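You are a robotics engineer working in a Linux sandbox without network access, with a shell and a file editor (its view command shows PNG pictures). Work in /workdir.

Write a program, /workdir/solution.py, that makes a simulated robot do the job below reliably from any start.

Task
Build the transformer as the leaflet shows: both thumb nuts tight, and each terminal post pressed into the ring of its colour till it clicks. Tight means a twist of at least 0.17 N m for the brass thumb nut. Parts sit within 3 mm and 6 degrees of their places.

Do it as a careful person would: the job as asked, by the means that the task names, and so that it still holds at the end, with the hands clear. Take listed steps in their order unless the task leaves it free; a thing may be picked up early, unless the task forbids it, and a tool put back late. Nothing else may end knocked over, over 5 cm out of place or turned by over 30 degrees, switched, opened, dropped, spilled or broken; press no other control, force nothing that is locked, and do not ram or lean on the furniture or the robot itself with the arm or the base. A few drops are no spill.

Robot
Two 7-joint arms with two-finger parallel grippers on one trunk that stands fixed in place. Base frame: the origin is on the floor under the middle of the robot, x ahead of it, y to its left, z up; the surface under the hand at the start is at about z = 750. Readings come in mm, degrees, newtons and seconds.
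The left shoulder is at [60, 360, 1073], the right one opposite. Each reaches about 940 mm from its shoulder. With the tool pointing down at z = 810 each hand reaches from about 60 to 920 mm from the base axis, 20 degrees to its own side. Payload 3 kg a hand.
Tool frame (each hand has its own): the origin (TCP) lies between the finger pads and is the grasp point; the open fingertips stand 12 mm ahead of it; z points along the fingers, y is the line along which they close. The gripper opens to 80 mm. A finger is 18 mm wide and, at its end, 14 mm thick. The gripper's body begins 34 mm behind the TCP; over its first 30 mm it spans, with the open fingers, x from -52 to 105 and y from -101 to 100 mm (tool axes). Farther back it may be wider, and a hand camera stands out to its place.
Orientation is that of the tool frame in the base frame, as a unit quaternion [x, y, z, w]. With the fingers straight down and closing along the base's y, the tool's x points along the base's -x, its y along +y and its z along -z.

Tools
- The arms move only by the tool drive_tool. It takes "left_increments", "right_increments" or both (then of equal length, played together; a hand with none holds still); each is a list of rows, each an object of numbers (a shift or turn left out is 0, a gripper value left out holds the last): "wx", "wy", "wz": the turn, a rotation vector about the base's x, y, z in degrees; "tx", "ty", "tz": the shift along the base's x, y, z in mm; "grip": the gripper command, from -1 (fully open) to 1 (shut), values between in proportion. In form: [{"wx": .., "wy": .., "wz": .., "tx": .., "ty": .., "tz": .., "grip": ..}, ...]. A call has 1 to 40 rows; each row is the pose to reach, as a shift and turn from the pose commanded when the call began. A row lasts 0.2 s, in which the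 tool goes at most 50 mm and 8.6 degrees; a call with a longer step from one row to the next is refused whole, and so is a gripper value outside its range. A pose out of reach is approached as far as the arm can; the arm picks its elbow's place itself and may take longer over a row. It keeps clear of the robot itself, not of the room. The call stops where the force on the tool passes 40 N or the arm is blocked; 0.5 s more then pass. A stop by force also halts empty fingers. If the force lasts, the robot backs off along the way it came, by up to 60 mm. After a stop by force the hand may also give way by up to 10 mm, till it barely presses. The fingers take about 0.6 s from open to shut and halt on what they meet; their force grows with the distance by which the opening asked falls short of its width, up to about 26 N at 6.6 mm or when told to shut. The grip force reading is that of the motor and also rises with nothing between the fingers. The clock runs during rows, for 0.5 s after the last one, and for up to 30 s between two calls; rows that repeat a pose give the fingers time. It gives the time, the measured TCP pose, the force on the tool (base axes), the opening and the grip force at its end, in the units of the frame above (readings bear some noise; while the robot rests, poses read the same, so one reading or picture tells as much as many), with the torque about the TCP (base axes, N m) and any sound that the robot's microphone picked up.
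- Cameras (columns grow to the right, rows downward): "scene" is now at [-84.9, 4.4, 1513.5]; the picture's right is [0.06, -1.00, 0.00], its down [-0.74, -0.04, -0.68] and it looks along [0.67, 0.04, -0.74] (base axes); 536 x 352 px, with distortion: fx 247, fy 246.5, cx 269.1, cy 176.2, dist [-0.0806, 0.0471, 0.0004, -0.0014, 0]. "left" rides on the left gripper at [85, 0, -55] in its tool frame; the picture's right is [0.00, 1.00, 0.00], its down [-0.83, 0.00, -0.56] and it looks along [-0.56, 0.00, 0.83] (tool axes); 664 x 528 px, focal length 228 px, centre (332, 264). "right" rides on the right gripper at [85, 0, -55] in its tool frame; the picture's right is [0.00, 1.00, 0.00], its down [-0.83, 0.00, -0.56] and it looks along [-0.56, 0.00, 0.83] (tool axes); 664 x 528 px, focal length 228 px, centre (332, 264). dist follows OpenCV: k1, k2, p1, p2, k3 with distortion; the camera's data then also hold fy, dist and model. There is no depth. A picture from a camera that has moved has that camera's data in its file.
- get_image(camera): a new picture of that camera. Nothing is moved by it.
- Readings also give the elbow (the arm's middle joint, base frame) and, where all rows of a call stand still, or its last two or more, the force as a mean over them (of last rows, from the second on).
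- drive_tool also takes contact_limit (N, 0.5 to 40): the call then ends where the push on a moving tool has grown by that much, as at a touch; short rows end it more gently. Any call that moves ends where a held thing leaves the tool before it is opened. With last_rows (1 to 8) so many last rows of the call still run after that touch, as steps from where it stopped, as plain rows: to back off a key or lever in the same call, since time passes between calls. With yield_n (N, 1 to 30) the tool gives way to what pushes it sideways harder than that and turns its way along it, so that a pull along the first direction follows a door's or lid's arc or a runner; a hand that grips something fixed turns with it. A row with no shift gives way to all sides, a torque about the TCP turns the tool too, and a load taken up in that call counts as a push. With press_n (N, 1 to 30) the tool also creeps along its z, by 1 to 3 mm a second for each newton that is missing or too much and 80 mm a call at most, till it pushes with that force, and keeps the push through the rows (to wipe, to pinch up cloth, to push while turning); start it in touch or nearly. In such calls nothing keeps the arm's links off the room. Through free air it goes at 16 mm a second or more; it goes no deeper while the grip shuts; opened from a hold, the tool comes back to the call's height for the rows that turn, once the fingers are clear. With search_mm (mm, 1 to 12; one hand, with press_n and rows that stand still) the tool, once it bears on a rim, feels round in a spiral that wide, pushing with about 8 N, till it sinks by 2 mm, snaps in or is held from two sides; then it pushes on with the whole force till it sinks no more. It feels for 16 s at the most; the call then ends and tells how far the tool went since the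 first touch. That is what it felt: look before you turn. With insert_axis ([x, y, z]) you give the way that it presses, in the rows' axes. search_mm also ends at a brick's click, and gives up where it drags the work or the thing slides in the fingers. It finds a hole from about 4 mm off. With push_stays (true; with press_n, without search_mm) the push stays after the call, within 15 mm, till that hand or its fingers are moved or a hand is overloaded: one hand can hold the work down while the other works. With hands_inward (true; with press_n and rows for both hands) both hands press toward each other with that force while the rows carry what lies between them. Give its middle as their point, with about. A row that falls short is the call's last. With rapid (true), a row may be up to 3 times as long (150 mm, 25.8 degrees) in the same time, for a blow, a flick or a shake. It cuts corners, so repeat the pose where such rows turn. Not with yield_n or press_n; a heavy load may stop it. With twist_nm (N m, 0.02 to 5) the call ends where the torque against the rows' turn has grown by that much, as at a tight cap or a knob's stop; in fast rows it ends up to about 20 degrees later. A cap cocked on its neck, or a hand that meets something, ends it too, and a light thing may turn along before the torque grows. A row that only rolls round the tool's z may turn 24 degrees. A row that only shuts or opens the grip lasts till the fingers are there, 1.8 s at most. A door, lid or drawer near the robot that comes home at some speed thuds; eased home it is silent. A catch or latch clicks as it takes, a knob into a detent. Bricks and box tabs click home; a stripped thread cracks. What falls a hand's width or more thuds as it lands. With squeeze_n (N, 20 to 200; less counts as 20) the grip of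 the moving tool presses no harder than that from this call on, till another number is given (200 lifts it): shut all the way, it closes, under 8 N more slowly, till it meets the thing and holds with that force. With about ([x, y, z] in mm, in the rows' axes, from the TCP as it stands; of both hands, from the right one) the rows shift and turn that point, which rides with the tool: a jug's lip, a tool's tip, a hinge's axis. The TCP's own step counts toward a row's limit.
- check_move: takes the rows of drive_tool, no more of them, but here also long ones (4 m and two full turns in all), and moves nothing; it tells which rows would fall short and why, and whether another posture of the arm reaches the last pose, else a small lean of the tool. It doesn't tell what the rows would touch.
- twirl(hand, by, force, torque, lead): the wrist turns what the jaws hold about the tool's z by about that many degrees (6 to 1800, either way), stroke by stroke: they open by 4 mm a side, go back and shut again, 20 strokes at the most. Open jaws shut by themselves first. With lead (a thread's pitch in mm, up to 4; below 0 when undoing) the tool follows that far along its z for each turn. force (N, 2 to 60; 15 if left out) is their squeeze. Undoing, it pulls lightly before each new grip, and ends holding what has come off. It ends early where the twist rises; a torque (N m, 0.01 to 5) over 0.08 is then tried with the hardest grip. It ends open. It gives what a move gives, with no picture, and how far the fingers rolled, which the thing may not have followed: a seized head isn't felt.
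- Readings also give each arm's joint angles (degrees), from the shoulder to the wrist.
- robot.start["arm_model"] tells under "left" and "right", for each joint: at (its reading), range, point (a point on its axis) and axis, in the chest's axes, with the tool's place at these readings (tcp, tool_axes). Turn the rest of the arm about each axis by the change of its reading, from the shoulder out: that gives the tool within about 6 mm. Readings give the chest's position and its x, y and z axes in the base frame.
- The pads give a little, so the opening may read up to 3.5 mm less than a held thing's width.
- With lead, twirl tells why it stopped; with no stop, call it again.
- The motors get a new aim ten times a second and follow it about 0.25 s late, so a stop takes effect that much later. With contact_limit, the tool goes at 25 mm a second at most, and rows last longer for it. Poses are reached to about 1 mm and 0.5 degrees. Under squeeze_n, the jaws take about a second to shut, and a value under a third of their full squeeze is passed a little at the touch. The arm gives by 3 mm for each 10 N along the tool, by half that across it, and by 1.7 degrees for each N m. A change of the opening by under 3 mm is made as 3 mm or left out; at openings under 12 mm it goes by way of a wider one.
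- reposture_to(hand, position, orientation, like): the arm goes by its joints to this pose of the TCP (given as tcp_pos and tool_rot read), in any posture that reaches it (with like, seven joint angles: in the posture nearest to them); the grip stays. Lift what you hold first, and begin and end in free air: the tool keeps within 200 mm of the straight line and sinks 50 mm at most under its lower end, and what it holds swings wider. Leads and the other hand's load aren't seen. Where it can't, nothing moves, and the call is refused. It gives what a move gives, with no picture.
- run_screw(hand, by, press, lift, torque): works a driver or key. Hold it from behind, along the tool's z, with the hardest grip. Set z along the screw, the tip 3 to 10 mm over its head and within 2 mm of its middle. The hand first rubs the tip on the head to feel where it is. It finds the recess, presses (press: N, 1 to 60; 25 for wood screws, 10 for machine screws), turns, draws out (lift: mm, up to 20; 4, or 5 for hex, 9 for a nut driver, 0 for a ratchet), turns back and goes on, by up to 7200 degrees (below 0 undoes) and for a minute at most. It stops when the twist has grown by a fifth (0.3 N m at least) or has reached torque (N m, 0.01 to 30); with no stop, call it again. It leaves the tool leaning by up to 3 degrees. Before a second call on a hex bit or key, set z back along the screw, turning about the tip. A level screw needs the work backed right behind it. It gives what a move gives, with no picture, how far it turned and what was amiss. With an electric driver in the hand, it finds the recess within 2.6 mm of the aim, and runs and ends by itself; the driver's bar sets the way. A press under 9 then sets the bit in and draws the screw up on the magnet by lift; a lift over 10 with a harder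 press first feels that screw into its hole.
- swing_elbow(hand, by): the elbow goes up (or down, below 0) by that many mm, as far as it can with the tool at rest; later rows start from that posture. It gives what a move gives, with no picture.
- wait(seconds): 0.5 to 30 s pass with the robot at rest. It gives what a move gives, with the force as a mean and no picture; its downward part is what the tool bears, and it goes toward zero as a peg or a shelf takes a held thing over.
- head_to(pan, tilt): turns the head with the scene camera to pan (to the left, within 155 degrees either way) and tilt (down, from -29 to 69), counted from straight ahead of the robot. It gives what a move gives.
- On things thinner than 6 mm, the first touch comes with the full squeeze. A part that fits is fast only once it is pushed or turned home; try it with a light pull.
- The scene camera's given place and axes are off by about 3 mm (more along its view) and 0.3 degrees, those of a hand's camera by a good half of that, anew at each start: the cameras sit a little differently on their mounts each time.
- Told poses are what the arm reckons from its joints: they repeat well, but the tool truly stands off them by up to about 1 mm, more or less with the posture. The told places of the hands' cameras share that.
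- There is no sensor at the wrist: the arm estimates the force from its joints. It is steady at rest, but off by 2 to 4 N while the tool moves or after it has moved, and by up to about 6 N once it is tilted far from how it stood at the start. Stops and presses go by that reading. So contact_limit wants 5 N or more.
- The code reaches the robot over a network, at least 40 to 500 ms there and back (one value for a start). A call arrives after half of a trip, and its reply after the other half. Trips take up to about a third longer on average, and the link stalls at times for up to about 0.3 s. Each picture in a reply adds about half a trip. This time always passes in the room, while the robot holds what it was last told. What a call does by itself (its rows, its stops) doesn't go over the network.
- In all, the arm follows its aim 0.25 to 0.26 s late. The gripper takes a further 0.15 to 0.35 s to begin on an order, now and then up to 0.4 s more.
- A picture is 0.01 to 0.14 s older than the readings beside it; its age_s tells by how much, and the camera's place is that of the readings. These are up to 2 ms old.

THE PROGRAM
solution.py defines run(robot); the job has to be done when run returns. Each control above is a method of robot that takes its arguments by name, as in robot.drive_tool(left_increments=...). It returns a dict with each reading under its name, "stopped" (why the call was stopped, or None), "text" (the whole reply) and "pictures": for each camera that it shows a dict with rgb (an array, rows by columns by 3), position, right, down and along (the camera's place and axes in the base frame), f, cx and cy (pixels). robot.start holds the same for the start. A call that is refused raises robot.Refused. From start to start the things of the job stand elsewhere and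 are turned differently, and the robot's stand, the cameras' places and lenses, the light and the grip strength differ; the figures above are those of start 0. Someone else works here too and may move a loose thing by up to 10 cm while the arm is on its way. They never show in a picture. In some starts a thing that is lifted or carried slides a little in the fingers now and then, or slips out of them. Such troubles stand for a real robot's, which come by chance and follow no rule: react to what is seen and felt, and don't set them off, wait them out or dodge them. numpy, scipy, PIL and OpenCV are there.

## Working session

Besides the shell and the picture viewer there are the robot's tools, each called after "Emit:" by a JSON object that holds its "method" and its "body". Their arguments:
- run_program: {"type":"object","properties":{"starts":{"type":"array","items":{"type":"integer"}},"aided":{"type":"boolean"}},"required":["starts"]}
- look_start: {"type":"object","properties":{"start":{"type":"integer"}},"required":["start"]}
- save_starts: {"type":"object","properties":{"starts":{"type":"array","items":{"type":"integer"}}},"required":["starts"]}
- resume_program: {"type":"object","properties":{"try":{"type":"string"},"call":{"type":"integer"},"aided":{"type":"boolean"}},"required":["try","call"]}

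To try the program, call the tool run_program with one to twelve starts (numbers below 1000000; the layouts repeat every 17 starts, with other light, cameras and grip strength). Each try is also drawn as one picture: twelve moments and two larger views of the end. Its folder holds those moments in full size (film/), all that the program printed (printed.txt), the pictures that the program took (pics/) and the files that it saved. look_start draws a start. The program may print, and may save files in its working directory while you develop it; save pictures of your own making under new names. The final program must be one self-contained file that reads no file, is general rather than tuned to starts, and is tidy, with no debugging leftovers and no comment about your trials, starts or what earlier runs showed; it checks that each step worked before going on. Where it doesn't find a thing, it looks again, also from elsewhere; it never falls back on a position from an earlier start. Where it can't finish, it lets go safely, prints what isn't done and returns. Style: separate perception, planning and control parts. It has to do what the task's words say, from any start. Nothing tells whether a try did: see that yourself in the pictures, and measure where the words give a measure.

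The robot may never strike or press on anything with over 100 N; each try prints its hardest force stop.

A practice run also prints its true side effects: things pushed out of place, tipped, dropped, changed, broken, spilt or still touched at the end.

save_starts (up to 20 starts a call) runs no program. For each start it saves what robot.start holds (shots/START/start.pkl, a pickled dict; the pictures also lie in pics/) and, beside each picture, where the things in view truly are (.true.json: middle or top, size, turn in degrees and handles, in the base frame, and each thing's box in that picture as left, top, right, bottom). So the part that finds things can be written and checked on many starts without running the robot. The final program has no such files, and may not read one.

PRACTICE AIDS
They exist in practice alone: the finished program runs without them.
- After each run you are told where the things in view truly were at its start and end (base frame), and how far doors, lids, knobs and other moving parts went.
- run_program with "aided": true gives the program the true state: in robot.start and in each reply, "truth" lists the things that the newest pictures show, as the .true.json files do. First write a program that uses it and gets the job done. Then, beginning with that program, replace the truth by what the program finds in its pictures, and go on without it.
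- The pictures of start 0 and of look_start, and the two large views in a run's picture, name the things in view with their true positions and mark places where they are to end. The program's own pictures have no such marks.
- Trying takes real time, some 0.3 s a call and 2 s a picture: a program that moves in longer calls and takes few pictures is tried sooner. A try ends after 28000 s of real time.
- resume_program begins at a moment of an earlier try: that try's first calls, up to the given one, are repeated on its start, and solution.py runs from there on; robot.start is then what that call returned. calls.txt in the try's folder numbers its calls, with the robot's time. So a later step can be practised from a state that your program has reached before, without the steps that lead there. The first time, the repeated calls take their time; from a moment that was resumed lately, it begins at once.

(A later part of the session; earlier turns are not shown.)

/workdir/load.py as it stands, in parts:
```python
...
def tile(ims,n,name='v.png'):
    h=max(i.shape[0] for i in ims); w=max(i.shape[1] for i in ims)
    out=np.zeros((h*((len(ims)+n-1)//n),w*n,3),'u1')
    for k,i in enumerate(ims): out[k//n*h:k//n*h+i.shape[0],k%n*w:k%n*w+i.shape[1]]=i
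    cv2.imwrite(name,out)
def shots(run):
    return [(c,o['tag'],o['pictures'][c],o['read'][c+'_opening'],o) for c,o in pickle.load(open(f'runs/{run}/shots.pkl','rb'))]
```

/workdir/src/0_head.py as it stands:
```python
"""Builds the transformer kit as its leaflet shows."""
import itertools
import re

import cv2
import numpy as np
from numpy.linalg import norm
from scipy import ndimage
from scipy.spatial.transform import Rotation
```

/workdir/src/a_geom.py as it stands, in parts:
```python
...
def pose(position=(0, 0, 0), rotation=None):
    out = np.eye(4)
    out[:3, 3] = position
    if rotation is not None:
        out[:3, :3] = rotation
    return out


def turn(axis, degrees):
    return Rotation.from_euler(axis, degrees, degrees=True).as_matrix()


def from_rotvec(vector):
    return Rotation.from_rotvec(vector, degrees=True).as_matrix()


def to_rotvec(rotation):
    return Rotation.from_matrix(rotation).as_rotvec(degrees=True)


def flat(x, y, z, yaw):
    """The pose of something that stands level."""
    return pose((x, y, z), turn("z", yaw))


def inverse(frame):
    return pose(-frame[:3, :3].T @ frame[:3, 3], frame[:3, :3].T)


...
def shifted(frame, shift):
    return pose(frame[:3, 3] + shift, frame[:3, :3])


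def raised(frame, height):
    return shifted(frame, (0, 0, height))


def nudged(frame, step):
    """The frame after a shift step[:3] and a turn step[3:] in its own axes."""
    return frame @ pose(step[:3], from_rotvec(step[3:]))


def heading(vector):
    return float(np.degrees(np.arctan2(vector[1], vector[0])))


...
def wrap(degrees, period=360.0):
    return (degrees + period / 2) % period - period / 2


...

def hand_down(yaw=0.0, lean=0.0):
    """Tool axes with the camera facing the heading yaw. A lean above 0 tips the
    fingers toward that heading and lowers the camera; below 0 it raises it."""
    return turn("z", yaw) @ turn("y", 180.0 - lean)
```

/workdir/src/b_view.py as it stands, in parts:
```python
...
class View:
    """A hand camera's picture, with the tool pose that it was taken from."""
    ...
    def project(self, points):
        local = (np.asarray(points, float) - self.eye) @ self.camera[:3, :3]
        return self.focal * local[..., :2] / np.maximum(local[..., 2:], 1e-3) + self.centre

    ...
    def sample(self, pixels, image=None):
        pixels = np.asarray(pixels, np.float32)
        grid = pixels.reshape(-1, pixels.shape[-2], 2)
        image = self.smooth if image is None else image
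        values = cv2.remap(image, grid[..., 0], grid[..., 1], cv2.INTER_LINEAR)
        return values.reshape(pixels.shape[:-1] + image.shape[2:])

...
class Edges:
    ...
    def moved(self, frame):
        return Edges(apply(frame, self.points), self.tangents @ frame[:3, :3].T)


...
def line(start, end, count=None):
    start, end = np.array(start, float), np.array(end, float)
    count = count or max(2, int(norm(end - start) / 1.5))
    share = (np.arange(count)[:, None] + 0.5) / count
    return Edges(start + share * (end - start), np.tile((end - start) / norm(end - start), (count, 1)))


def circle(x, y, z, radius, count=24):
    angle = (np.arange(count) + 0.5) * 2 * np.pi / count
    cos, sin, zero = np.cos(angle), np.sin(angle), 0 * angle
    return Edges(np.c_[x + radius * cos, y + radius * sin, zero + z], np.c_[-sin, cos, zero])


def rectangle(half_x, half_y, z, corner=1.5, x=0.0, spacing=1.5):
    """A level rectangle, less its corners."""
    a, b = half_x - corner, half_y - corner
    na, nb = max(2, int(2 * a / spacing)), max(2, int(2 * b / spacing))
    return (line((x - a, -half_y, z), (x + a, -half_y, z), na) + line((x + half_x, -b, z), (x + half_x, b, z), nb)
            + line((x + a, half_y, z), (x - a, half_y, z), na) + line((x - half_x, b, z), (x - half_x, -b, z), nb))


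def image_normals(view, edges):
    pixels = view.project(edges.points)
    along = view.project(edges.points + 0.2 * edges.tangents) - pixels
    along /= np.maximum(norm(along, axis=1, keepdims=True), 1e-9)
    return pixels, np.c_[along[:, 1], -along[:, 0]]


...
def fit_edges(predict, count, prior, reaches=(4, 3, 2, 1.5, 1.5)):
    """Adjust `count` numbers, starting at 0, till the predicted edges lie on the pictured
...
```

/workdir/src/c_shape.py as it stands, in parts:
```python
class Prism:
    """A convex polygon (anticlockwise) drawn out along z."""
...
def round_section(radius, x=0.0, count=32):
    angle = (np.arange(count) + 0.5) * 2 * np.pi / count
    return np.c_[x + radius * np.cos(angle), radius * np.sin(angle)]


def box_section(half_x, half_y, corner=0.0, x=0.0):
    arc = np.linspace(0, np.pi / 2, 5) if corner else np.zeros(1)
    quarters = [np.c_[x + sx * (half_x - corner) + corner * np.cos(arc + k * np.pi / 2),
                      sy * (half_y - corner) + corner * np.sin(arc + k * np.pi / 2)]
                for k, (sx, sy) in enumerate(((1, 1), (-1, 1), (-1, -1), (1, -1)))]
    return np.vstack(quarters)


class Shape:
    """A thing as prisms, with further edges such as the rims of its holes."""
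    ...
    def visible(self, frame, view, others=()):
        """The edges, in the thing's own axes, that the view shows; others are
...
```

```bash
cd /workdir; head -c 3300 runs/006_start0/printed.txt; python3 -c "
from load import *
tile([o['pictures'][c]['rgb'][::-1,::-1,::-1][50:400] for c,o in pickle.load(open('runs/006_start0/shots.pkl','rb'))],3)"
```

```text
3.8 [599.8, 149.7, 929.9] [0.11 0.34 0.11] [-1.0, -0.3, -0.5] [-0.1, -0.28, -0.09] 80.1 0.0 None
5.4 [599.7, 149.6, 929.9] [0.   0.11 0.11] [-0.1, -0.5, -0.8] [-0.07, -0.14, -0.04] 80.1 0.0 None
7.1 [599.6, 149.6, 929.9] [0.   0.11 0.11] [-0.2, -0.6, -0.8] [-0.07, -0.14, -0.03] 80.1 0.0 None
8.1 [600.4, 149.8, 929.8] [ 0.   -0.23  0.11] [0.6, -0.1, -0.3] [-0.04, -0.07, 0.0] 80.1 0.1 None
9.0 [599.9, 150.2, 931.0] [0.   0.11 0.11] [0.6, 0.9, -1.1] [-0.15, -0.04, 0.01] 80.1 0.1 None
9.9 [599.5, 150.0, 929.4] [ 0.    0.11 -0.34] [0.9, 0.6, -1.2] [-0.14, 0.0, 0.03] 80.1 0.0 None
10.8 [600.8, 150.3, 930.5] [ 0.   -0.34  0.11] [0.3, 0.8, -0.8] [-0.14, -0.09, -0.04] 80.1 0.0 None
11.7 [600.7, 150.4, 930.4] [ 0.   -0.34  0.11] [0.3, 0.8, -0.8] [-0.15, -0.1, -0.04] 80.1 0.1 None
12.6 [600.7, 150.4, 930.4] [ 0.   -0.34  0.11] [0.4, 0.9, -0.9] [-0.15, -0.08, -0.03] 80.1 0.2 None
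13.5 [600.7, 150.3, 930.4] [ 0.   -0.34  0.11] [0.3, 0.9, -0.8] [-0.16, -0.09, -0.03] 80.1 0.1 None
14.4 [601.5, 150.2, 930.3] [ 0.   -0.34  0.11] [0.3, 0.8, -0.4] [-0.18, -0.14, -0.05] 80.1 0.0 None
15.3 [601.5, 150.2, 930.4] [ 0.   -0.34  0.11] [0.3, 0.7, -0.4] [-0.17, -0.16, -0.05] 80.1 0.1 None
16.2 [600.5, 150.1, 930.4] [ 0.   -0.34  0.11] [-0.4, 0.8, -0.2] [-0.18, -0.18, 0.0] 80.1 0.0 None
17.1 [600.5, 150.2, 930.3] [ 0.   -0.34  0.11] [-0.4, 0.8, -0.1] [-0.18, -0.19, 0.01] 80.1 0.1 None
18.7 [600.7, 150.1, 920.3] [ 0.11 -0.34  0.11] [-0.8, 0.3, 0.3] [-0.09, -0.23, -0.02] 80.1 0.1 None
20.4 [600.5, 150.0, 930.3] [ 0.   -0.34  0.11] [-0.9, 0.6, -0.6] [-0.05, -0.19, -0.05] 80.1 0.0 None
{'stopped': None, 'text': 'left hand would fall short: row 2, 3, 4, 5 (row 2: the arm is stretched; short by 12.0 mm and 0.0 degrees; another posture of the arm reaches the last pose)', 'left hand would fall short': 'row 2, 3, 4, 5 (row 2: the arm is stretched; short by 12.0 mm and 0.0 degrees; another posture of the arm reaches the last pose)', 'pictures': {}}
25.6 [765.5, 193.9, 768.5] [ -0.25   0.   -86.84] [0.1, -0.1, 0.7] [-0.11, -0.1, 0.12] 40.0 0.1 None
26.9 [765.3, 194.0, 768.2] [ -0.25   0.   -86.84] [0.7, 0.1, 0.0] [-0.12, -0.02, 0.09] 21.9 25.5 None
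28.6 [765.3, 194.0, 768.2] [ -0.25   0.   -86.84] [0.5, 0.0, 0.0] [-0.11, -0.02, 0.08] 21.9 26.0 None
30.4 [765.3, 193.9, 789.6] [ -0.38   0.13 -86.84] [-0.4, -0.5, -5.9] [0.06, -0.16, -0.01] 21.9 26.2 None
32.0 [765.4, 193.9, 790.1] [ -0.38   0.13 -86.84] [-0.4, -0.4, -5.7] [0.04, -0.16, -0.03] 21.9 26.1 None
34.0 [765.6, 193.6, 768.5] [ -0.25   0.   -86.84] [-0.3, 0.6, -4.7] [-0.17, -0.14, -0.04] 21.9 25.9 None
38.9 [764.0, 229.0, 768.1] [ -0.25   0.   -86.84] [-1.3, -0.6, 0.1] [0.02, -0.15, -0.06] 40.0 0.1 None
40.0 [763.7, 229.0, 767.7] [ -0.25   0.   -86.84] [-1.4, -0.8, 0.7] [0.05, -0.16, -0.04] 21.9 26.0 None
41.7 [763.7, 229.0, 767.7] [ -0.25   0.   -86.84] [-1.4, -0.6, 0.7] [0.06, -0.15, -0.06] 21.9 26.1 None
43.4 [763.7, 228.8, 789.4] [ -0.25   0.13 -86.84] [-0.2, 0.9, -4.3] [0.02, -0.07, -0.1] 21.9 25.7 None
45.1 [763.6, 229.0, 789.9] [ -0.25   0.13 -86.84] [-0.2, 0.9, -4.0] [0.02, -0.07, -0.1] 21.9 26.2 None
47.0 [763.5, 229.4, 768.0] [ -0.25   0.   -86.84] [-0.1, -0.8, -4.4] [0.15, -0.12, 0.02] 21.9 26.3 None
51.9 [762.0, 263.8, 768.1] [ -0.25   0.13 -86.84] [-1.9, -0.1, -0.1] [-0.01, -0.25, -0.1] 40.0 0.0 None
53.4 [761.
```

View /workdir/v.png

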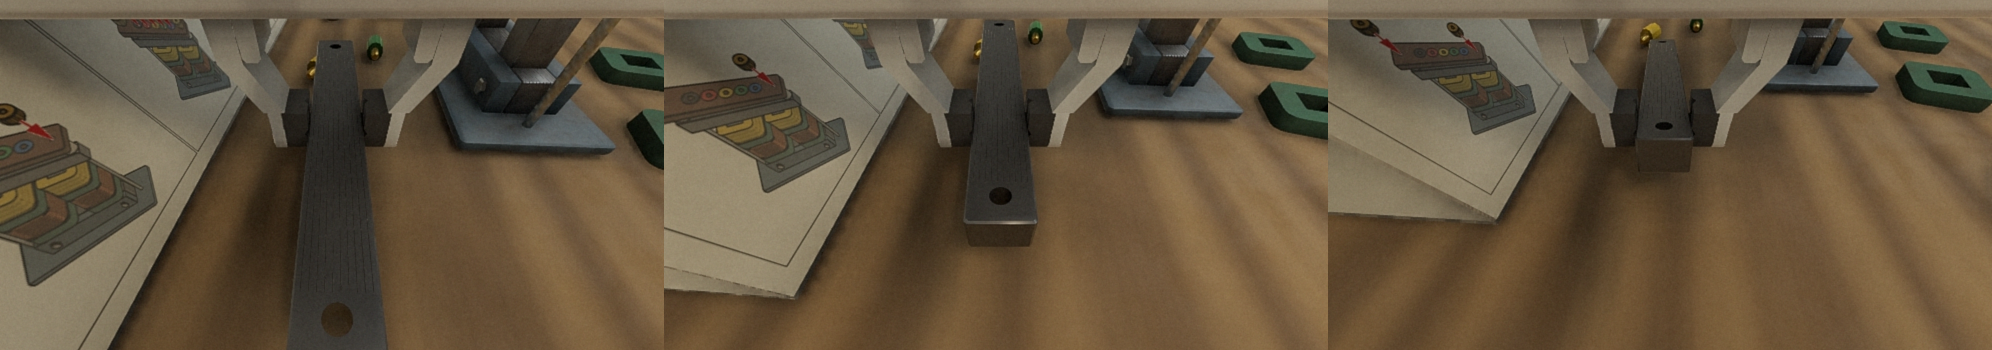

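```bash
cd /workdir; cat > src/d_kit.py <<'E'
# ----------------------------------------------------------------------------
# The kit. A part's origin lies in the middle of the face that it sits on, its
# x runs along its length and its z points up when it is in its place.
# ----------------------------------------------------------------------------

TABLE = 750.0
LIMB_X, LIMB_HALF, LIMB_TOP = 35.0, 10.8, 92.2
ROD_X, ROD_TOP = 76.0, 141.0
BOARD_THICKNESS = 8.0
POST_HEIGHT, PIN_LENGTH, POST_RADIUS = 20.0, 10.0, 7.3
SOCKET_X = {"black": -44.0, "red": -22.0, "yellow": 0.0, "green": 22.0, "blue": 44.0}


def ring_shape(height):
    return Shape([Prism(box_section(25, 25, 9), 0, height, rims=("top",), spacing=2)],
                 rectangle(11.35, 11.35, height, corner=1))


def holes(xs, heights, radius, count=16):
    return sum((circle(x, 0, z, radius, count) for x in xs for z in heights), NO_EDGES)


CORE = Shape(
    [Prism(box_section(94.4, 44.5, 2), 0, 6.4, rims=("top",), sides=False, spacing=3),
     Prism(box_section(68, 20), 6, 28, rims=(), sides=False)]
    + [Prism(box_section(LIMB_HALF, LIMB_HALF, 0, x), 30, LIMB_TOP, rims=("top",), spacing=2) for x in (-LIMB_X, LIMB_X)]
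    + [Prism(round_section(2.8, x, 24), 30, 138, rims=(), spacing=2) for x in (-ROD_X, ROD_X)])
POST = Shape([Prism(round_section(POST_RADIUS, count=24), 0, POST_HEIGHT, spacing=1.2),
              Prism(round_section(2.8, count=12), -PIN_LENGTH, 0, rims=("bottom",), spacing=1.0)])
SHAPES = {
    "core": CORE,
    "spacer": ring_shape(10),
    "copper coil": ring_shape(24),
    "taped coil": ring_shape(20),
    "yoke": Shape([Prism(box_section(86, 11), 0, 16, rims=("top",), spacing=3)], holes((-ROD_X, ROD_X), (16,), 3.3)),
    "sleeve": Shape([Prism(round_section(10), 0, 14)], circle(0, 0, 13.3, 3.4)),
    "board": Shape([Prism(box_section(89, 24, 4), 0, BOARD_THICKNESS, rims=("top",), sides=False, spacing=3),
                    Prism(box_section(56, 10), -12, 0, rims=(), sides=False)],
                   holes([-ROD_X, ROD_X, *SOCKET_X.values()], (BOARD_THICKNESS,), 3.2)
                   + holes(SOCKET_X.values(), (BOARD_THICKNESS,), 10.4, 24)),
    "nut": Shape([Prism(round_section(12.3), 4, 14, rims=("top",)),
                  Prism(round_section(8.5), 0, 4, rims=(), sides=False)], circle(0, 0, 13.6, 3.0)),
    "rack": Shape([Prism(box_section(98, 18), 0, 14, rims=("top",), sides=False, spacing=3)],
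                  holes((-80, -40, 0, 40, 80), (14,), 3.2)),
    **{colour + " post": POST for colour in SOCKET_X},
}


E
cat > src/e_fit.py <<'E'
def pad_edges(opening):
    """The outline of both dark finger pads, in tool axes."""
    edges = NO_EDGES
    for side in (-1, 1):
        def at(x, depth, z):
            return x, side * (opening / 2 + depth), z
        edges += (line(at(8.6, 9.29, -4.5), at(8.6, 9.29, 8.5), 14) + line(at(7, 7.92, -5.3), at(-7, 7.92, -5.3), 10)
                  + line(at(-8.75, 2.5, -4.99), at(-8.75, 7, -4.99), 6) + line(at(8.6, 2.5, 10.06), at(8.6, 8, 10.06), 6))
    return edges


def calibrate_camera(view):
    """Where the camera truly sits on the hand, from where it sees the finger pads."""
    pads = pad_edges(view.opening).moved(view.tool)
    brightness = np.log(view.smooth.mean(axis=2) + 8)
    pixels, normals = image_normals(view, pads)
    shifts = np.array(list(itertools.product(np.arange(-25.0, 26.0), repeat=2)))[:, None]
    seen = []
    for outline, across in zip(np.split(pixels, 2), np.split(normals, 2)):
        outward = 1.5 * across * np.sign(np.sum((outline - outline.mean(0)) * across, axis=1))[:, None]
        contrast = (view.sample(outline + shifts + outward, brightness)
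                    - view.sample(outline + shifts - outward, brightness))
        seen.append(outline + shifts[np.clip(contrast, -0.5, 0.5).mean(axis=1).argmax()])

    def remounted(error):
        other = copy.copy(view)
        other.camera = view.tool @ nudged(CAMERA_MOUNT, error)
        return other

    rough = least_squares(lambda shift: (remounted(np.r_[shift, 0, 0, 0]).project(pads.points) - np.vstack(seen)).ravel(),
                          np.zeros(3)).x
    rough = np.r_[rough, 0, 0, 0]
    fine, support = fit_edges(lambda error: [(remounted(rough + error), pads)], 6, (10, 10, 10, 0.02, 0.02, 0.3))
    return nudged(CAMERA_MOUNT, rough + fine), support


def refine(shape, frame, views, prior, others=(), pivot=None, reaches=(3, 2, 1.5)):
    """The pose near `frame` at which the shape fits the views best, and how well (0 to 1).
    prior: the expected errors along and about the axes of `pivot` (else of the frame)."""
    support = 0.0
    for stage in (reaches, reaches[-1:] * 2):
        seen = [(view, shape.visible(frame, view, others)) for view in views]
        seen = [(view, edges) for view, edges in seen if len(edges) >= 8]
        if not seen:
            return frame, 0.0
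        about = frame if pivot is None else pivot
        rest = inverse(about) @ frame
        step, support = fit_edges(
            lambda step: [(view, edges.moved(nudged(about, step) @ rest)) for view, edges in seen], 6, prior, stage)
        frame = nudged(about, step) @ rest
    return frame, support


E
sed -i 's/^import itertools/import copy\nimport itertools/; s/^from scipy.spatial.transform/from scipy.optimize import least_squares\nfrom scipy.spatial.transform/' src/0_head.py
cat > src/m_arm.py <<'E'
# ----------------------------------------------------------------------------
# Control: one arm
# ----------------------------------------------------------------------------

ROW_KEYS = ("tx", "ty", "tz", "wx", "wy", "wz")
FULL_OPENING = 80.0


class Trouble(Exception):
    """A step did not work; the message says what was seen or felt."""


def between(start, end, share):
    swing = to_rotvec(end[:3, :3] @ start[:3, :3].T)
    return pose(start[:3, 3] + share * (end[:3, 3] - start[:3, 3]), from_rotvec(share * swing) @ start[:3, :3])


def distance(a, b):
    """How far apart two poses are, in mm and in degrees."""
    return norm(a[:3, 3] - b[:3, 3]), norm(to_rotvec(a[:3, :3] @ b[:3, :3].T))


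def subdivide(start, waypoints, step, swing):
    poses = []
    for end in waypoints:
        length, angle = distance(start, end)
        count = max(1, int(np.ceil(max(length / step, angle / swing) - 1e-6)))
        poses += [between(start, end, (k + 1) / count) for k in range(count)]
        start = end
    return poses


class Arm:
    """Moves one arm to poses of the base frame and keeps its newest readings."""

    def __init__(self, robot, name):
        self.robot, self.name = robot, name
        self.side = 1 if name == "left" else -1
        self.mount = CAMERA_MOUNT
        self._read(robot.start)
        self.aim = self.tool

    def _read(self, reply):
        def reading(key):
            return reply[f"{self.name}_{key}"]
        self.reply = reply
        self.tool = pose(reading("tcp_pos"), Rotation.from_quat(reading("tool_rot")).as_matrix())
        self.force = np.array(reply.get(f"{self.name}_mean force", reading("contact_force")), float)
        self.opening = float(reading("opening"))
        self.joints = np.array(reading("joint angles"), float)

    def _rows(self, poses, opening=None):
        rows = []
        for target in poses:
            change = np.r_[target[:3, 3] - self.aim[:3, 3], to_rotvec(target[:3, :3] @ self.aim[:3, :3].T)]
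            rows.append(dict(zip(ROW_KEYS, map(float, change))))
            if opening is not None:
                rows[-1]["grip"] = float(np.clip(1 - 2 * opening / FULL_OPENING, -1, 1))
        return {f"{self.name}_increments": rows}

    def drive(self, poses, opening=None, **options):
        """One call with these poses as its rows. Returns why it was stopped, or None."""
        self._read(self.robot.drive_tool(**self._rows(poses, opening), **options))
        stopped = self.reply["stopped"]
        self.aim = self.tool if stopped or "press_n" in options else poses[-1]
        return stopped

    def move(self, *waypoints, opening=None, step=40.0, swing=8.0, **options):
        """Go through the waypoints in straight lines. Returns why it was stopped, or None."""
        poses = subdivide(self.aim, waypoints, step, swing)
        while poses:
            count = sum(1 for _ in itertools.takewhile(lambda p: distance(p, self.aim)[1] < 170, poses[:40]))
            stopped = self.drive(poses[:count], opening, **options)
            if stopped:
                return stopped
            poses = poses[count:]
        return None

    def set_opening(self, opening, **options):
        self.drive([self.aim], opening, **options)

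    def rest(self, seconds=0.5):
        self._read(self.robot.wait(seconds=seconds))

    def look(self):
        picture = self.robot.get_image(camera=self.name)["pictures"][self.name]
        return View(picture, self.opening, self.mount)


E
cat > build.sh <<'E'
#!/bin/bash
# build.sh [extra files]: concatenate sources into solution.py
cd /workdir; cat src/*.py "$@" > solution.py; python3 -c "
import re
s=open('/workdir/solution.py').read().rstrip()+'\n'; open('/workdir/solution.py','w').write(s); compile(s,'solution.py','exec')"
E
chmod +x build.sh
cat > xcommon.py <<'E'
np.set_printoptions(precision=2,suppress=True,linewidth=170)
def st(a,tag='',ref=None):
    p=a.tool[:3,3]-(0 if ref is None else ref[:3,3])
    extra=[l for l in a.reply['text'].split('\n') if not re.match(r'(left|right|chest|head|time)',l)]
    print(tag,'t',a.reply['time'],p,'F',a.force,'M',a.reply[a.name+'_moment'],'op',a.opening,a.reply['stopped'] or '',*extra)
def setup(robot):
    A={n:Arm(robot,n) for n in('left','right')}
    for a in A.values():
        a.move(pose((450,a.side*400,1050),hand_down(180)))
        a.mount,s=calibrate_camera(a.look())
    return A
def pick(a,kind,x,y,yaw,hy,z,op,zb=750,off=0):
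    T=flat(x,y,zb,yaw); R=hand_down(hy)
    a.move(pose((*a.aim[:2,3],940),a.aim[:3,:3]),pose((x,y,940),R),pose((x,y,820),R),opening=op)
    T,s=refine(SHAPES[kind],T,[a.look()],(2,2,.7,.01,.01,2))
    G=pose((*T[:2,3],z),hand_down(hy+wrap(heading(T[:,0])-yaw)*(kind not in('nut','sleeve'))))
    a.move(G,step=20); a.set_opening(0); H=inverse(a.tool)@T; H[1,3]=0
    a.move(raised(G,60),step=20)
    v=a.look(); T2,s2=refine(SHAPES[kind],v.tool@H,[v],(2,.3,1,.3,1,.5),pivot=v.tool)
    H2=inverse(v.tool)@T2
    print(kind,round(s,2),round(s2,2),'H',H[:3,3],H2[:3,3],to_rotvec(H2[:3,:3]@H[:3,:3].T),a.opening)
    H[:3,3]=H2[:3,3]
    a.move(raised(G,940-z))
    return H
E
cat > x1.py <<'E'
def run(robot):
    A=setup(robot); a=A['left']; C=flat(648,70,750,-90)
    H=pick(a,'spacer',519,54,163,73,764,66)
    a.move(pose((648,105,940),hand_down(90)))
    C,s=refine(CORE,C,[a.look()],(2,2,1,.1,.1,1),others=[(SHAPES['spacer'],a.tool@H)]); print(s,C[:3,3],heading(C[:,0]))
    Hc=H.copy(); 
    def goal(z,dx=0,dy=0,dyaw=0):
        best=min((C@flat(-LIMB_X+dx,dy,z,90*k+dyaw)@inverse(H) for k in range(4)),key=lambda g:distance(g,a.aim)[1]); return best
    for dx,dy,dw in((0,0,0),(.7,0,0),(1.5,0,0),(-1.5,0,0),(0,1.5,0),(0,-1.5,0),(2.5,0,0),(0,0,2.5),(0,0,5),(1.5,1.5,0)):
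        a.move(goal(96,dx,dy,dw),step=15); st(a,f'hover {dx,dy,dw}',goal(92))
        a.move(goal(84,dx,dy,dw),step=2,contact_limit=8); st(a,'   down',goal(92))
        a.move(goal(100,dx,dy,dw),step=8)
    a.move(goal(96,2.5,2,0),step=15)
    a.drive([a.aim]*2,press_n=8,search_mm=4); st(a,'search',goal(92))
    a.move(goal(70),step=3,contact_limit=8); st(a,'   down',goal(92))
    a.move(goal(52),step=3,contact_limit=8); st(a,'   down',goal(92))
    a.move(goal(28),step=1,contact_limit=6); st(a,'   down',goal(92))
    a.set_opening(62); st(a,'open')
    a.move(raised(a.aim,140),step=20); a.look()
E
./build.sh xcommon.py x1.py
```

```text
(no output)
```

Emit:
{"method": "run_program", "body": {"starts": [0]}}

```text
start 0: the program ran to its end; ended at 89 s after 56 calls; force stops 0; side effects: none; picture: runs/007_start0/film.png
truly, at the start (base frame, mm): transformer core middle [648.0, 70.0, 820.0], turned -90.0 degrees; green spacer middle [519.0, 54.0, 755.0], turned 163.0 degrees; green spacer middle [604.0, 451.0, 755.0], turned 80.0 degrees; bare copper coil middle [440.0, 293.0, 762.0], turned -12.0 degrees; bare copper coil middle [561.0, 286.0, 762.0], turned -32.0 degrees; green spacer middle [703.0, 446.0, 755.0], turned 32.0 degrees; green spacer middle [552.0, 155.0, 755.0], turned 72.0 degrees; taped coil middle [468.0, 374.0, 760.0], turned -138.0 degrees; taped coil middle [465.0, 172.0, 760.0], turned -140.0 degrees; core yoke middle [765.0, 194.0, 758.0], turned 93.0 degrees; porcelain sleeve middle [585.0, -148.0, 757.0], turned 4.0 degrees; porcelain sleeve middle [531.0, -223.0, 757.0], turned -112.0 degrees; terminal board middle [708.0, -162.0, 766.0], turned -91.0 degrees; brass thumb nut middle [425.0, -211.0,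 757.0], turned -24.0 degrees; brass thumb nut middle [782.0, -71.0, 757.0], turned -67.0 degrees; green terminal post middle [737.0, 36.0, 757.0], turned -92.0 degrees
truly, at the end (base frame, mm): transformer core middle [648.0, 70.0, 820.0], turned -90.0 degrees; green spacer middle [519.0, 54.0, 755.0], turned 163.0 degrees; green spacer middle [604.0, 451.0, 755.0], turned 80.0 degrees; bare copper coil middle [440.0, 293.0, 762.0], turned -12.0 degrees; bare copper coil middle [561.0, 286.0, 762.0], turned -32.0 degrees; green spacer middle [703.0, 446.0, 755.0], turned 32.0 degrees; green spacer middle [552.0, 155.0, 755.0], turned 72.0 degrees; taped coil middle [468.0, 374.0, 760.0], turned -138.0 degrees; taped coil middle [465.0, 172.0, 760.0], turned -140.0 degrees; core yoke middle [765.0, 194.0, 758.0], turned 93.0 degrees; porcelain sleeve middle [585.0, -148.0, 757.0], turned 4.0 degrees; porcelain sleeve middle [531.0, -223.0, 757.0], turned -112.0 degrees; terminal board middle [708.0, -162.0, 766.0], turned -91.0 degrees; brass thumb nut middle [425.0, -211.0, 757.0], turned -24.0 degrees; brass thumb nut middle [782.0, -71.0, 757.0], turned -67.0 degrees; green terminal post middle [737.0, 36.0, 757.0], turned -92.0 degrees
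0.05 H [ 78.05   0.   174.07] [ 79.23  -0.21 173.77] [ 0.04  0.26 -0.05] 0.0
0.8590604026845637 [646.91  70.68 750.66] -90.2978937518391
hover (0, 0, 0) t 24.2 [-162.12  313.64  161.41] F [-0.9 -0.8 -1. ] M [0.19, -0.17, -0.03] op 0.0 
   down t 26.3 [-163.42  314.94  149.91] F [ 0.4 -0.4  0.6] M [-0.12, -0.11, -0.02] op 0.0 
hover (0.7, 0, 0) t 28.2 [-162.02  312.54  161.51] F [-1.   1.3 -0.3] M [-0.2, -0.23, -0.05] op 0.0 
   down t 30.3 [-163.72  314.24  150.91] F [-0.6 -0.1 -0.7] M [0.01, -0.19, -0.02] op 0.0 
hover (1.5, 0, 0) t 32.3 [-162.12  312.64  161.61] F [-1.1 -0.4  0.1] M [0.05, -0.11, -0.14] op 0.0 
   down t 34.2 [-163.62  313.04  152.51] F [0.  0.4 0.3] M [-0.11, -0.06, -0.06] op 0.0 
hover (-1.5, 0, 0) t 36.2 [-163.82  316.44  164.21] F [-0.3 -0.7  0.9] M [0.02, -0.09, -0.05] op 0.0 
   down t 38.1 [-163.62  316.44  152.61] F [ 0.1 -0.8  0.4] M [0.03, -0.14, -0.03] op 0.0 
hover (0, 1.5, 0) t 40.0 [-161.92  314.84  165.11] F [-0.6 -0.3  0.8] M [0.02, -0.1, -0.06] op 0.0 
   down t 41.9 [-161.82  315.24  152.41] F [-0.9  0.2  0.5] M [0.02, -0.17, -0.08] op 0.0 
hover (0, -1.5, 0) t 44.1 [-165.12  314.74  164.91] F [ 0.9  0.2 -0.9] M [-0.02, 0.06, 0.03] op 0.0 
   down t 46.0 [-164.82  314.74  152.11] F [1.  0.1 0. ] M [0.02, 0.02, -0.03] op 0.0 
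hover (2.5, 0, 0) t 48.0 [-163.82  312.44  164.51] F [-0.8 -0.2  0.2] M [0.0, -0.17, -0.05] op 0.0 
   down t 49.9 [-163.32  312.84  152.31] F [ 0.2 -0.4 -1.8] M [0.08, -0.06, -0.05] op 0.0 
hover (0, 0, 2.5) t 51.9 [-167.12  314.64  166.61] F [-1.5  1.1 -0.5] M [-0.16, -0.27, -0.18] op 0.0 
   down t 53.9 [-168.82  315.54  155.01] F [0.2 0.6 0.4] M [-0.09, -0.06, -0.08] op 0.0 
hover (0, 0, 5) t 55.9 [-169.62  314.34  169.21] F [1.9 0.8 0.7] M [-0.19, 0.11, -0.07] op 0.0 
   down t 58.0 [-171.02  315.84  158.51] F [-1.   0.2  0.3] M [-0.01, -0.09, 0.01] op 0.0 
hover (1.5, 1.5, 0) t 60.0 [-161.42  315.04  169.41] F [-0.4  0.3 -0.4] M [-0.09, -0.1, -0.08] op 0.0 
   down t 61.9 [-161.02  315.34  157.51] F [-1.3  0.9  0.1] M [-0.11, -0.14, -0.05] op 0.0 
search t 76.5 [-106.27  410.83   97.42] F [-0.05 -0.5  -0.79] M [0.06, -0.01, -0.02] op 0.0 
   down t 81.6 [-105.97  396.33   94.62] F [-0.4 -0.8 -0.4] M [0.02, -0.04, -0.06] op 0.0 
   down t 83.6 [-107.47  397.03   77.62] F [-0.4 -1.8 -0.3] M [0.18, -0.09, 0.0] op 0.0 
   down t 85.5 [-107.77  398.03   72.42] F [-0.5  0.4 -0.2] M [-0.08, -0.1, -0.07] op 0.0 
open t 87.0 [ 462.8  483.1 1089. ] F [-1.2   0.55 -0.9 ] M [-0.12, -0.22, -0.02] op 62.4
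```

```bash
cd /workdir; python3 - <<'E'
s=open('src/a_geom.py').read()
i=s.index('def hand_down')
s=s[:i]+'''def hand_down(yaw, lean=0.0, roll=0.0):
    """Tool axes, fingers down, with the camera on the side of the heading yaw. A lean
    above 0 tips the hand over toward its camera; a roll tips it along its jaws."""
    return turn("z", yaw) @ turn("x", roll) @ turn("y", lean) @ turn("x", 180.0)


'''
open('src/a_geom.py','w').write(s)
E
./build.sh xcommon.py x1.py
```

```text
(no output)
```

Emit:
{"method": "run_program", "body": {"starts": [0]}}

```text
start 0: the program ran to its end; ended at 74 s after 51 calls; force stops 0; side effects: none; picture: runs/008_start0/film.png
truly, at the start (base frame, mm): transformer core middle [648.0, 70.0, 820.0], turned -90.0 degrees; green spacer middle [519.0, 54.0, 755.0], turned 163.0 degrees; green spacer middle [604.0, 451.0, 755.0], turned 80.0 degrees; bare copper coil middle [440.0, 293.0, 762.0], turned -12.0 degrees; bare copper coil middle [561.0, 286.0, 762.0], turned -32.0 degrees; green spacer middle [703.0, 446.0, 755.0], turned 32.0 degrees; green spacer middle [552.0, 155.0, 755.0], turned 72.0 degrees; taped coil middle [468.0, 374.0, 760.0], turned -138.0 degrees; taped coil middle [465.0, 172.0, 760.0], turned -140.0 degrees; core yoke middle [765.0, 194.0, 758.0], turned 93.0 degrees; porcelain sleeve middle [585.0, -148.0, 757.0], turned 4.0 degrees; porcelain sleeve middle [531.0, -223.0, 757.0], turned -112.0 degrees; terminal board middle [708.0, -162.0, 766.0], turned -91.0 degrees; brass thumb nut middle [425.0, -211.0, 757.0], turned -24.0 degrees; brass thumb nut middle [782.0, -71.0, 757.0], turned -67.0 degrees; green terminal post middle [737.0, 36.0, 757.0], turned -92.0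 degrees
truly, at the end (base frame, mm): transformer core middle [647.0, 70.0, 820.0], turned -89.0 degrees; green spacer middle [647.0, 106.0, 783.0], turned -179.0 degrees; green spacer middle [604.0, 451.0, 755.0], turned 80.0 degrees; bare copper coil middle [440.0, 293.0, 762.0], turned -12.0 degrees; bare copper coil middle [561.0, 286.0, 762.0], turned -32.0 degrees; green spacer middle [703.0, 446.0, 755.0], turned 32.0 degrees; green spacer middle [552.0, 155.0, 755.0], turned 72.0 degrees; taped coil middle [468.0, 374.0, 760.0], turned -138.0 degrees; taped coil middle [465.0, 172.0, 760.0], turned -140.0 degrees; core yoke middle [765.0, 194.0, 758.0], turned 93.0 degrees; porcelain sleeve middle [585.0, -148.0, 757.0], turned 4.0 degrees; porcelain sleeve middle [531.0, -223.0, 757.0], turned -112.0 degrees; terminal board middle [708.0, -162.0, 766.0], turned -91.0 degrees; brass thumb nut middle [425.0, -211.0, 757.0], turned -24.0 degrees; brass thumb nut middle [782.0, -71.0, 757.0], turned -67.0 degrees; green terminal post middle [737.0, 36.0, 757.0], turned -92.0 degrees
he commanded pose now lies on the row's line, as far along as the tool got stopped in row 3 (left hand): the force on the tool changed by as much as was asked; the commanded pose now lies on the row's line, as far along as the tool got
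hover (0, 0, 2.5) t 45.2 [-0.3   1.19  3.08] F [-0.5 -0.3 -0.2] M [0.05, -0.07, -0.1] op 49.0 
   down t 47.0 [-0.    1.19 -7.62] F [1.4 1.3 1.4] M [0.12, -0.11, -0.04] op 49.0 
hover (0, 0, 5) t 49.0 [-0.    0.59  4.08] F [-1.5 -0.5 -0.1] M [0.06, -0.26, -0.03] op 49.0 
   down t 51.0 [ 0.6   1.39 -2.02] F [-0.4  0.8 -1. ] M [-0.07, -0.07, -0.17] op 49.0 stopped in row 6 (left hand): the force on the tool changed by as much as was asked; the commanded pose now lies on the row's line, as far along as the tool got stopped in row 6 (left hand): the force on the tool changed by as much as was asked; the commanded pose now lies on the row's line, as far along as the tool got
hover (1.5, 1.5, 0) t 53.0 [ 0.6  -3.01  5.28] F [-0.7 -0.1  0.5] M [-0.09, -0.15, 0.04] op 49.0 
   down t 54.5 [ 0.8  -2.81  5.28] F [-0.6  0.3 -0.3] M [-0.07, -0.18, 0.01] op 49.0 stopped in row 4 (left hand): the force on the tool changed by as much as was asked; the commanded pose now lies on the row's line, as far along as the tool got stopped in row 4 (left hand): the force on the tool changed by as much as was asked; the commanded pose now lies on the row's line, as far along as the tool got
search t 63.4 [ -1.     1.49 -45.32] F [-1.56  2.55  3.68] M [-0.11, -0.11, -0.16] op 49.0 stopped in row 2 (left hand): it sank and bears again, or is held from two sides; the commanded pose is now the measured one the left tool went since the first touch: [-2.9, 3.0, -49.4] stopped in row 2 (left hand): it sank and bears again, or is held from two sides; the commanded pose is now the measured one
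   down t 65.7 [ -0.     0.99 -22.92] F [-1.6  1.7 -2.4] M [0.13, -0.15, -0.11] op 49.0 
   down t 67.7 [  0.2    0.89 -39.82] F [-0.9  3.1  1.1] M [-0.05, -0.07, -0.03] op 49.0 
   down t 70.4 [ -0.1    0.79 -45.42] F [-0.9  2.3 -1. ] M [0.01, -0.12, -0.01] op 49.0 stopped in row 10 (left hand): the force on the tool changed by as much as was asked; the commanded pose now lies on the row's line, as far along as the tool got stopped in row 10 (left hand): the force on the tool changed by as much as was asked; the commanded pose now lies on the row's line, as far along as the tool got
open t 71.7 [647.4 104.6 810.4] F [-0.98  0.75 -0.86] M [0.01, -0.14, -0.02] op 61.9
```

```bash
cd /workdir; cut -c1-125 runs/008_start0/printed.txt | head -18; sed -i "s/^    extra=.*/    extra=[l[:90] for l in a.reply['text'].split('\\\\n') if not re.match(r'(left|right|chest|head|time|stopped)',l)]/; s/a.reply\['stopped'\] or ''/(a.reply['stopped'] or '')[15:75]/" xcommon.py; sed -n 2,6p xcommon.py
```

```text
spacer 0.99 0.98 H [ 0.3   0.   15.48] [ 0.39  0.13 14.68] [0.05 0.44 0.14] 49.1
0.8976744186046511 [647.35  70.1  748.97] -90.02825373002459
hover (0, 0, 0) t 19.7 [ 0.1  -1.01  4.28] F [-1.1  0.5 -0.6] M [-0.07, -0.1, -0.03] op 49.1 
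   down t 21.6 [ 0.3   0.69 -7.92] F [-0.5  2.6  1.8] M [0.11, -0.17, 0.03] op 49.1 
hover (0.7, 0, 0) t 23.6 [-0.   -0.91  4.48] F [0.7 0.3 0.4] M [-0.07, 0.04, 0.01] op 49.1 
   down t 25.5 [ 0.3   0.69 -7.72] F [-1.2  3.6  2. ] M [0.1, -0.14, 0.08] op 49.1 
hover (1.5, 0, 0) t 27.5 [ 0.3  -1.31  4.68] F [-1.5 -0.7 -0.5] M [0.04, -0.31, -0.04] op 49.1 
   down t 29.2 [ 0.7  -0.01  0.08] F [1.2 3.6 0.1] M [-0.15, -0.13, -0.1] op 49.1 stopped in row 5 (left hand): the force on 
hover (-1.5, 0, 0) t 31.2 [-0.8  -0.11  4.48] F [-1.1 -1.4 -1.1] M [0.04, -0.18, -0.02] op 49.1 
   down t 33.1 [-0.3   0.69 -7.22] F [0.6 2.2 2. ] M [0.01, -0.16, 0.0] op 49.1 
hover (0, 1.5, 0) t 35.1 [ 0.7  -1.91  3.58] F [-0.1 -0.9  0.2] M [0.03, -0.04, -0.14] op 49.1 
   down t 36.7 [ 2.1  -0.01  0.38] F [-0.5  2.2  0.6] M [0.01, -0.1, -0.02] op 49.1 stopped in row 4 (left hand): the force o
hover (0, -1.5, 0) t 38.5 [-2.8  -1.81  4.18] F [-1.3  0.1  0.6] M [-0.02, -0.17, -0.05] op 49.1 
   down t 40.2 [-1.5  -0.71  1.08] F [-0.1  1.5  1.6] M [0.07, -0.21, -0.07] op 49.1 stopped in row 5 (left hand): the force 
hover (2.5, 0, 0) t 42.0 [-1.1  -4.01  5.18] F [0.4 1.1 2. ] M [-0.07, -0.02, -0.08] op 49.0 
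   down t 43.4 [-1.2  -4.11  5.18] F [-0.8  0.8  0.6] M [-0.07, -0.06, -0.09] op 49.0 stopped in row 3 (left hand): the force
hover (0, 0, 2.5) t 45.2 [-0.3   1.19  3.08] F [-0.5 -0.3 -0.2] M [0.05, -0.07, -0.1] op 49.0 
   down t 47.0 [-0.    1.19 -7.62] F [1.4 1.3 1.4] M [0.12, -0.11, -0.04] op 49.0 
def st(a,tag='',ref=None):
    p=a.tool[:3,3]-(0 if ref is None else ref[:3,3])
    extra=[l[:90] for l in a.reply['text'].split('\n') if not re.match(r'(left|right|chest|head|time|stopped)',l)]
    print(tag,'t',a.reply['time'],p,'F',a.force,'M',a.reply[a.name+'_moment'],'op',a.opening,(a.reply['stopped'] or '')[15:75],*extra)
def setup(robot):
```

```bash
cd /workdir; cat > x2.py <<'E'
def run(robot):
    A={n:Arm(robot,n) for n in('left','right')}
    rng=np.random.default_rng(0)
    for a in A.values(): a.move(pose((450,a.side*400,1050),hand_down(180)))
    for n,p,yaw,lean in(('left',(648,105,950),90,0),('right',(740,-60,950),-90,0),('right',(648,70,950),180,40)):
        a=A[n]; G=pose(p,hand_down(yaw,lean))
        err=lambda g:np.r_[a.tool[:3,3]-g[:3,3],to_rotvec(a.tool[:3,:3]@g[:3,:3].T)]
        for mode in('plain','plain','slow','limit','fb','fb','fb1','fb1'):
            a.move(shifted(G,(*rng.uniform(-40,40,2),30))); a.move(raised(G,20)); L=[err(raised(G,20))]; c=np.zeros(6)
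            for z in(14,9,5,2,-3):
                if mode[:2]=='fb' and 0<z<14: c-=(0.6 if mode=='fb' else 1)*L[-1]*[1,1,0,1,1,1]
                g=raised(G,z); gg=pose(g[:3,3]+c[:3],from_rotvec(c[3:])@g[:3,:3])
                a.move(gg,step=1 if mode=='slow' else 3,**({'contact_limit':8} if mode=='limit' else {})); L.append(err(g))
            print(f'{mode:5}',' '.join('%4.1f,%4.1f,%4.1f|'%tuple(l[:3]) for l in L),L[-1][3:].round(1))
        a.move(pose((450,a.side*400,1050),hand_down(180)))
E
./build.sh xcommon.py x2.py
```

```text
(no output)
```

Emit:
{"method": "run_program", "body": {"starts": [0]}}

```text
start 0: the program ran to its end; ended at 214 s after 173 calls; force stops 0; side effects: none; picture: runs/009_start0/film.png
truly, at the start (base frame, mm): transformer core middle [648.0, 70.0, 820.0], turned -90.0 degrees; green spacer middle [519.0, 54.0, 755.0], turned 163.0 degrees; green spacer middle [604.0, 451.0, 755.0], turned 80.0 degrees; bare copper coil middle [440.0, 293.0, 762.0], turned -12.0 degrees; bare copper coil middle [561.0, 286.0, 762.0], turned -32.0 degrees; green spacer middle [703.0, 446.0, 755.0], turned 32.0 degrees; green spacer middle [552.0, 155.0, 755.0], turned 72.0 degrees; taped coil middle [468.0, 374.0, 760.0], turned -138.0 degrees; taped coil middle [465.0, 172.0, 760.0], turned -140.0 degrees; core yoke middle [765.0, 194.0, 758.0], turned 93.0 degrees; porcelain sleeve middle [585.0, -148.0, 757.0], turned 4.0 degrees; porcelain sleeve middle [531.0, -223.0, 757.0], turned -112.0 degrees; terminal board middle [708.0, -162.0, 766.0], turned -91.0 degrees; brass thumb nut middle [425.0, -211.0, 757.0], turned -24.0 degrees; brass thumb nut middle [782.0, -71.0, 757.0], turned -67.0 degrees; green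 terminal post middle [737.0, 36.0, 757.0], turned -92.0 degrees
truly, at the end (base frame, mm): transformer core middle [648.0, 70.0, 820.0], turned -90.0 degrees; green spacer middle [519.0, 54.0, 755.0], turned 163.0 degrees; green spacer middle [604.0, 451.0, 755.0], turned 80.0 degrees; bare copper coil middle [440.0, 293.0, 762.0], turned -12.0 degrees; bare copper coil middle [561.0, 286.0, 762.0], turned -32.0 degrees; green spacer middle [703.0, 446.0, 755.0], turned 32.0 degrees; green spacer middle [552.0, 155.0, 755.0], turned 72.0 degrees; taped coil middle [468.0, 374.0, 760.0], turned -138.0 degrees; taped coil middle [465.0, 172.0, 760.0], turned -140.0 degrees; core yoke middle [765.0, 194.0, 758.0], turned 93.0 degrees; porcelain sleeve middle [585.0, -148.0, 757.0], turned 4.0 degrees; porcelain sleeve middle [531.0, -223.0, 757.0], turned -112.0 degrees; terminal board middle [708.0, -162.0, 766.0], turned -91.0 degrees; brass thumb nut middle [425.0, -211.0, 757.0], turned -24.0 degrees; brass thumb nut middle [782.0, -71.0, 757.0], turned -67.0 degrees; green terminal post middle [737.0, 36.0, 757.0], turned -92.0 degrees
| [-0.  -0.2 -0.1]
limit  0.2, 0.5, 0.2|  0.1,-0.2, 0.1|  0.3,-0.2, 0.5|  0.2,-0.1, 0.4|  0.2,-0.2, 0.1|  0.2, 0.1, 0.1| [-0.  -0.2 -0.1]
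fb     0.3, 0.2,-0.5|  0.0,-0.6, 0.3| -0.1, 0.5, 0.4| -0.3, 0.3,-0.4|  0.4,-0.6, 0.3|  0.1,-0.4,-0.2| [0.  0.2 0.2]
fb    -0.8,-0.2, 0.4| -0.3, 0.3, 0.4| -0.3,-0.1, 0.4| -0.1,-0.3,-0.2|  0.3,-0.4,-0.1|  0.0,-0.3, 0.4| [0.1 0.1 0.2]
fb1    0.1,-0.4, 0.1| -0.1,-0.6, 0.2|  0.0, 0.4, 0.6| -0.2,-0.1, 0.5|  0.2,-0.1,-0.2|  0.0,-0.2, 0.1| [0.  0.2 0.2]
fb1   -0.3,-1.0,-0.4| -0.4,-0.4, 0.1|  0.4,-0.3, 0.1|  0.6,-0.2, 0.3| -0.9, 0.4,-0.4| -0.9, 0.2,-0.1| [0.  0.2 0.2]
plain -0.3, 0.0,-1.0| -0.4,-0.3, 0.1| -0.2,-0.1, 0.0| -0.3,-0.1,-0.6| -0.2, 0.0,-1.2| -0.2, 0.0,-0.5| [ 0.2 -0.  -0. ]
plain  0.1,-0.7,-0.2| -0.1,-0.7,-0.2| -0.1,-0.5, 0.1| -0.3,-0.5,-0.4| -0.1,-0.6,-0.7| -0.1,-0.6,-0.2| [ 0.2 -0.  -0. ]
slow   0.1,-0.3, 0.0| -0.6,-0.1,-0.8| -0.4, 0.1, 0.0| -0.1, 0.2,-0.6| -0.3, 0.2,-0.8| -0.3, 0.1,-0.3| [ 0.2 -0.  -0. ]
limit  0.4,-0.3, 0.2| -0.3,-0.6,-0.4| -0.1,-0.3,-0.4|  0.1,-0.2, 0.0|  0.0, 0.0,-0.8|  0.0, 0.0,-0.9| [ 0.2 -0.  -0. ]
fb    -0.1,-0.6,-0.3| -0.1,-0.2,-0.6| -0.3,-0.1,-0.2| -0.3,-0.4,-0.3|  0.4,-0.1,-0.4|  0.5, 0.0,-0.4| [ 0.2 -0.  -0. ]
fb    -1.2,-0.5,-1.9|  0.2,-0.8, 0.2|  0.5, 0.3,-0.1|  0.0, 0.3,-0.5| -0.1,-0.2,-0.4| -0.1,-0.1,-0.4| [ 0.2 -0.  -0. ]
fb1    0.8, 0.1, 0.3| -0.5,-0.3,-0.8|  0.6,-0.3,-0.1|  0.3, 0.1, 0.3|  0.2,-0.2,-0.4|  0.2,-0.2,-0.3| [ 0. -0. -0.]
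fb1    0.8,-1.2,-0.7|  0.2,-0.8,-0.5|  0.1, 0.4,-0.1|  0.3, 0.2,-0.2| -0.8, 0.3,-0.3| -0.8,-0.6,-0.4| [ 0. -0. -0.]
plain  0.1,-1.0, 0.4|  0.7,-1.4, 0.5|  0.4,-1.4, 0.0|  0.4,-1.3, 0.4|  0.5,-1.2, 0.2|  0.3,-0.2, 0.3| [-0.   0.1  0. ]
plain -0.1,-1.2, 0.3| -0.4,-0.7, 0.2| -0.3,-0.7,-0.3| -0.3,-1.1, 0.4| -0.1,-1.0, 0.0| -0.3,-1.1, 0.4| [-0.   0.1  0. ]
slow  -0.5,-0.5,-0.2| -0.5,-0.4, 0.6| -0.4,-0.7,-0.2| -0.2,-0.8,-0.1|  0.1,-1.0, 0.3|  0.0,-0.2, 0.3| [-0.   0.1  0. ]
limit  0.2,-0.7, 0.0|  0.3,-0.9, 0.2|  0.5,-0.2, 0.6|  0.5,-0.2, 0.3|  0.6,-0.3, 0.2|  0.3,-0.1, 0.6| [-0.   0.1  0. ]
fb     0.0, 0.3,-0.6| -0.1,-0.6,-0.3| -0.3,-0.4,-0.5|  0.4,-0.5, 0.2|  0.2, 0.6, 0.4|  0.2, 0.5, 0.1| [-0.   0.1  0. ]
fb     0.6,-0.1,-0.3|  0.2,-0.2, 0.1|  0.1,-0.2, 0.1|  0.3,-0.6,-0.1|  0.2, 0.4,-0.1|  0.1, 0.2, 0.2| [-0.   0.1  0. ]
fb1   -0.5,-0.2, 0.2|  0.0,-0.9,-0.3|  0.2, 0.4, 0.2|  0.5, 0.3,-0.2| -0.5,-0.7, 0.1| -0.8,-0.3, 0.1| [-0.  -0.3  0. ]
fb1    0.3,-1.3, 0.1|  0.1,-0.5,-0.2|  0.3,-0.5, 0.2|  0.2, 0.3,-0.1| -0.2, 0.4, 0.4| -0.6, 0.8, 0.2| [ 0.1 -0.1  0. ]
```

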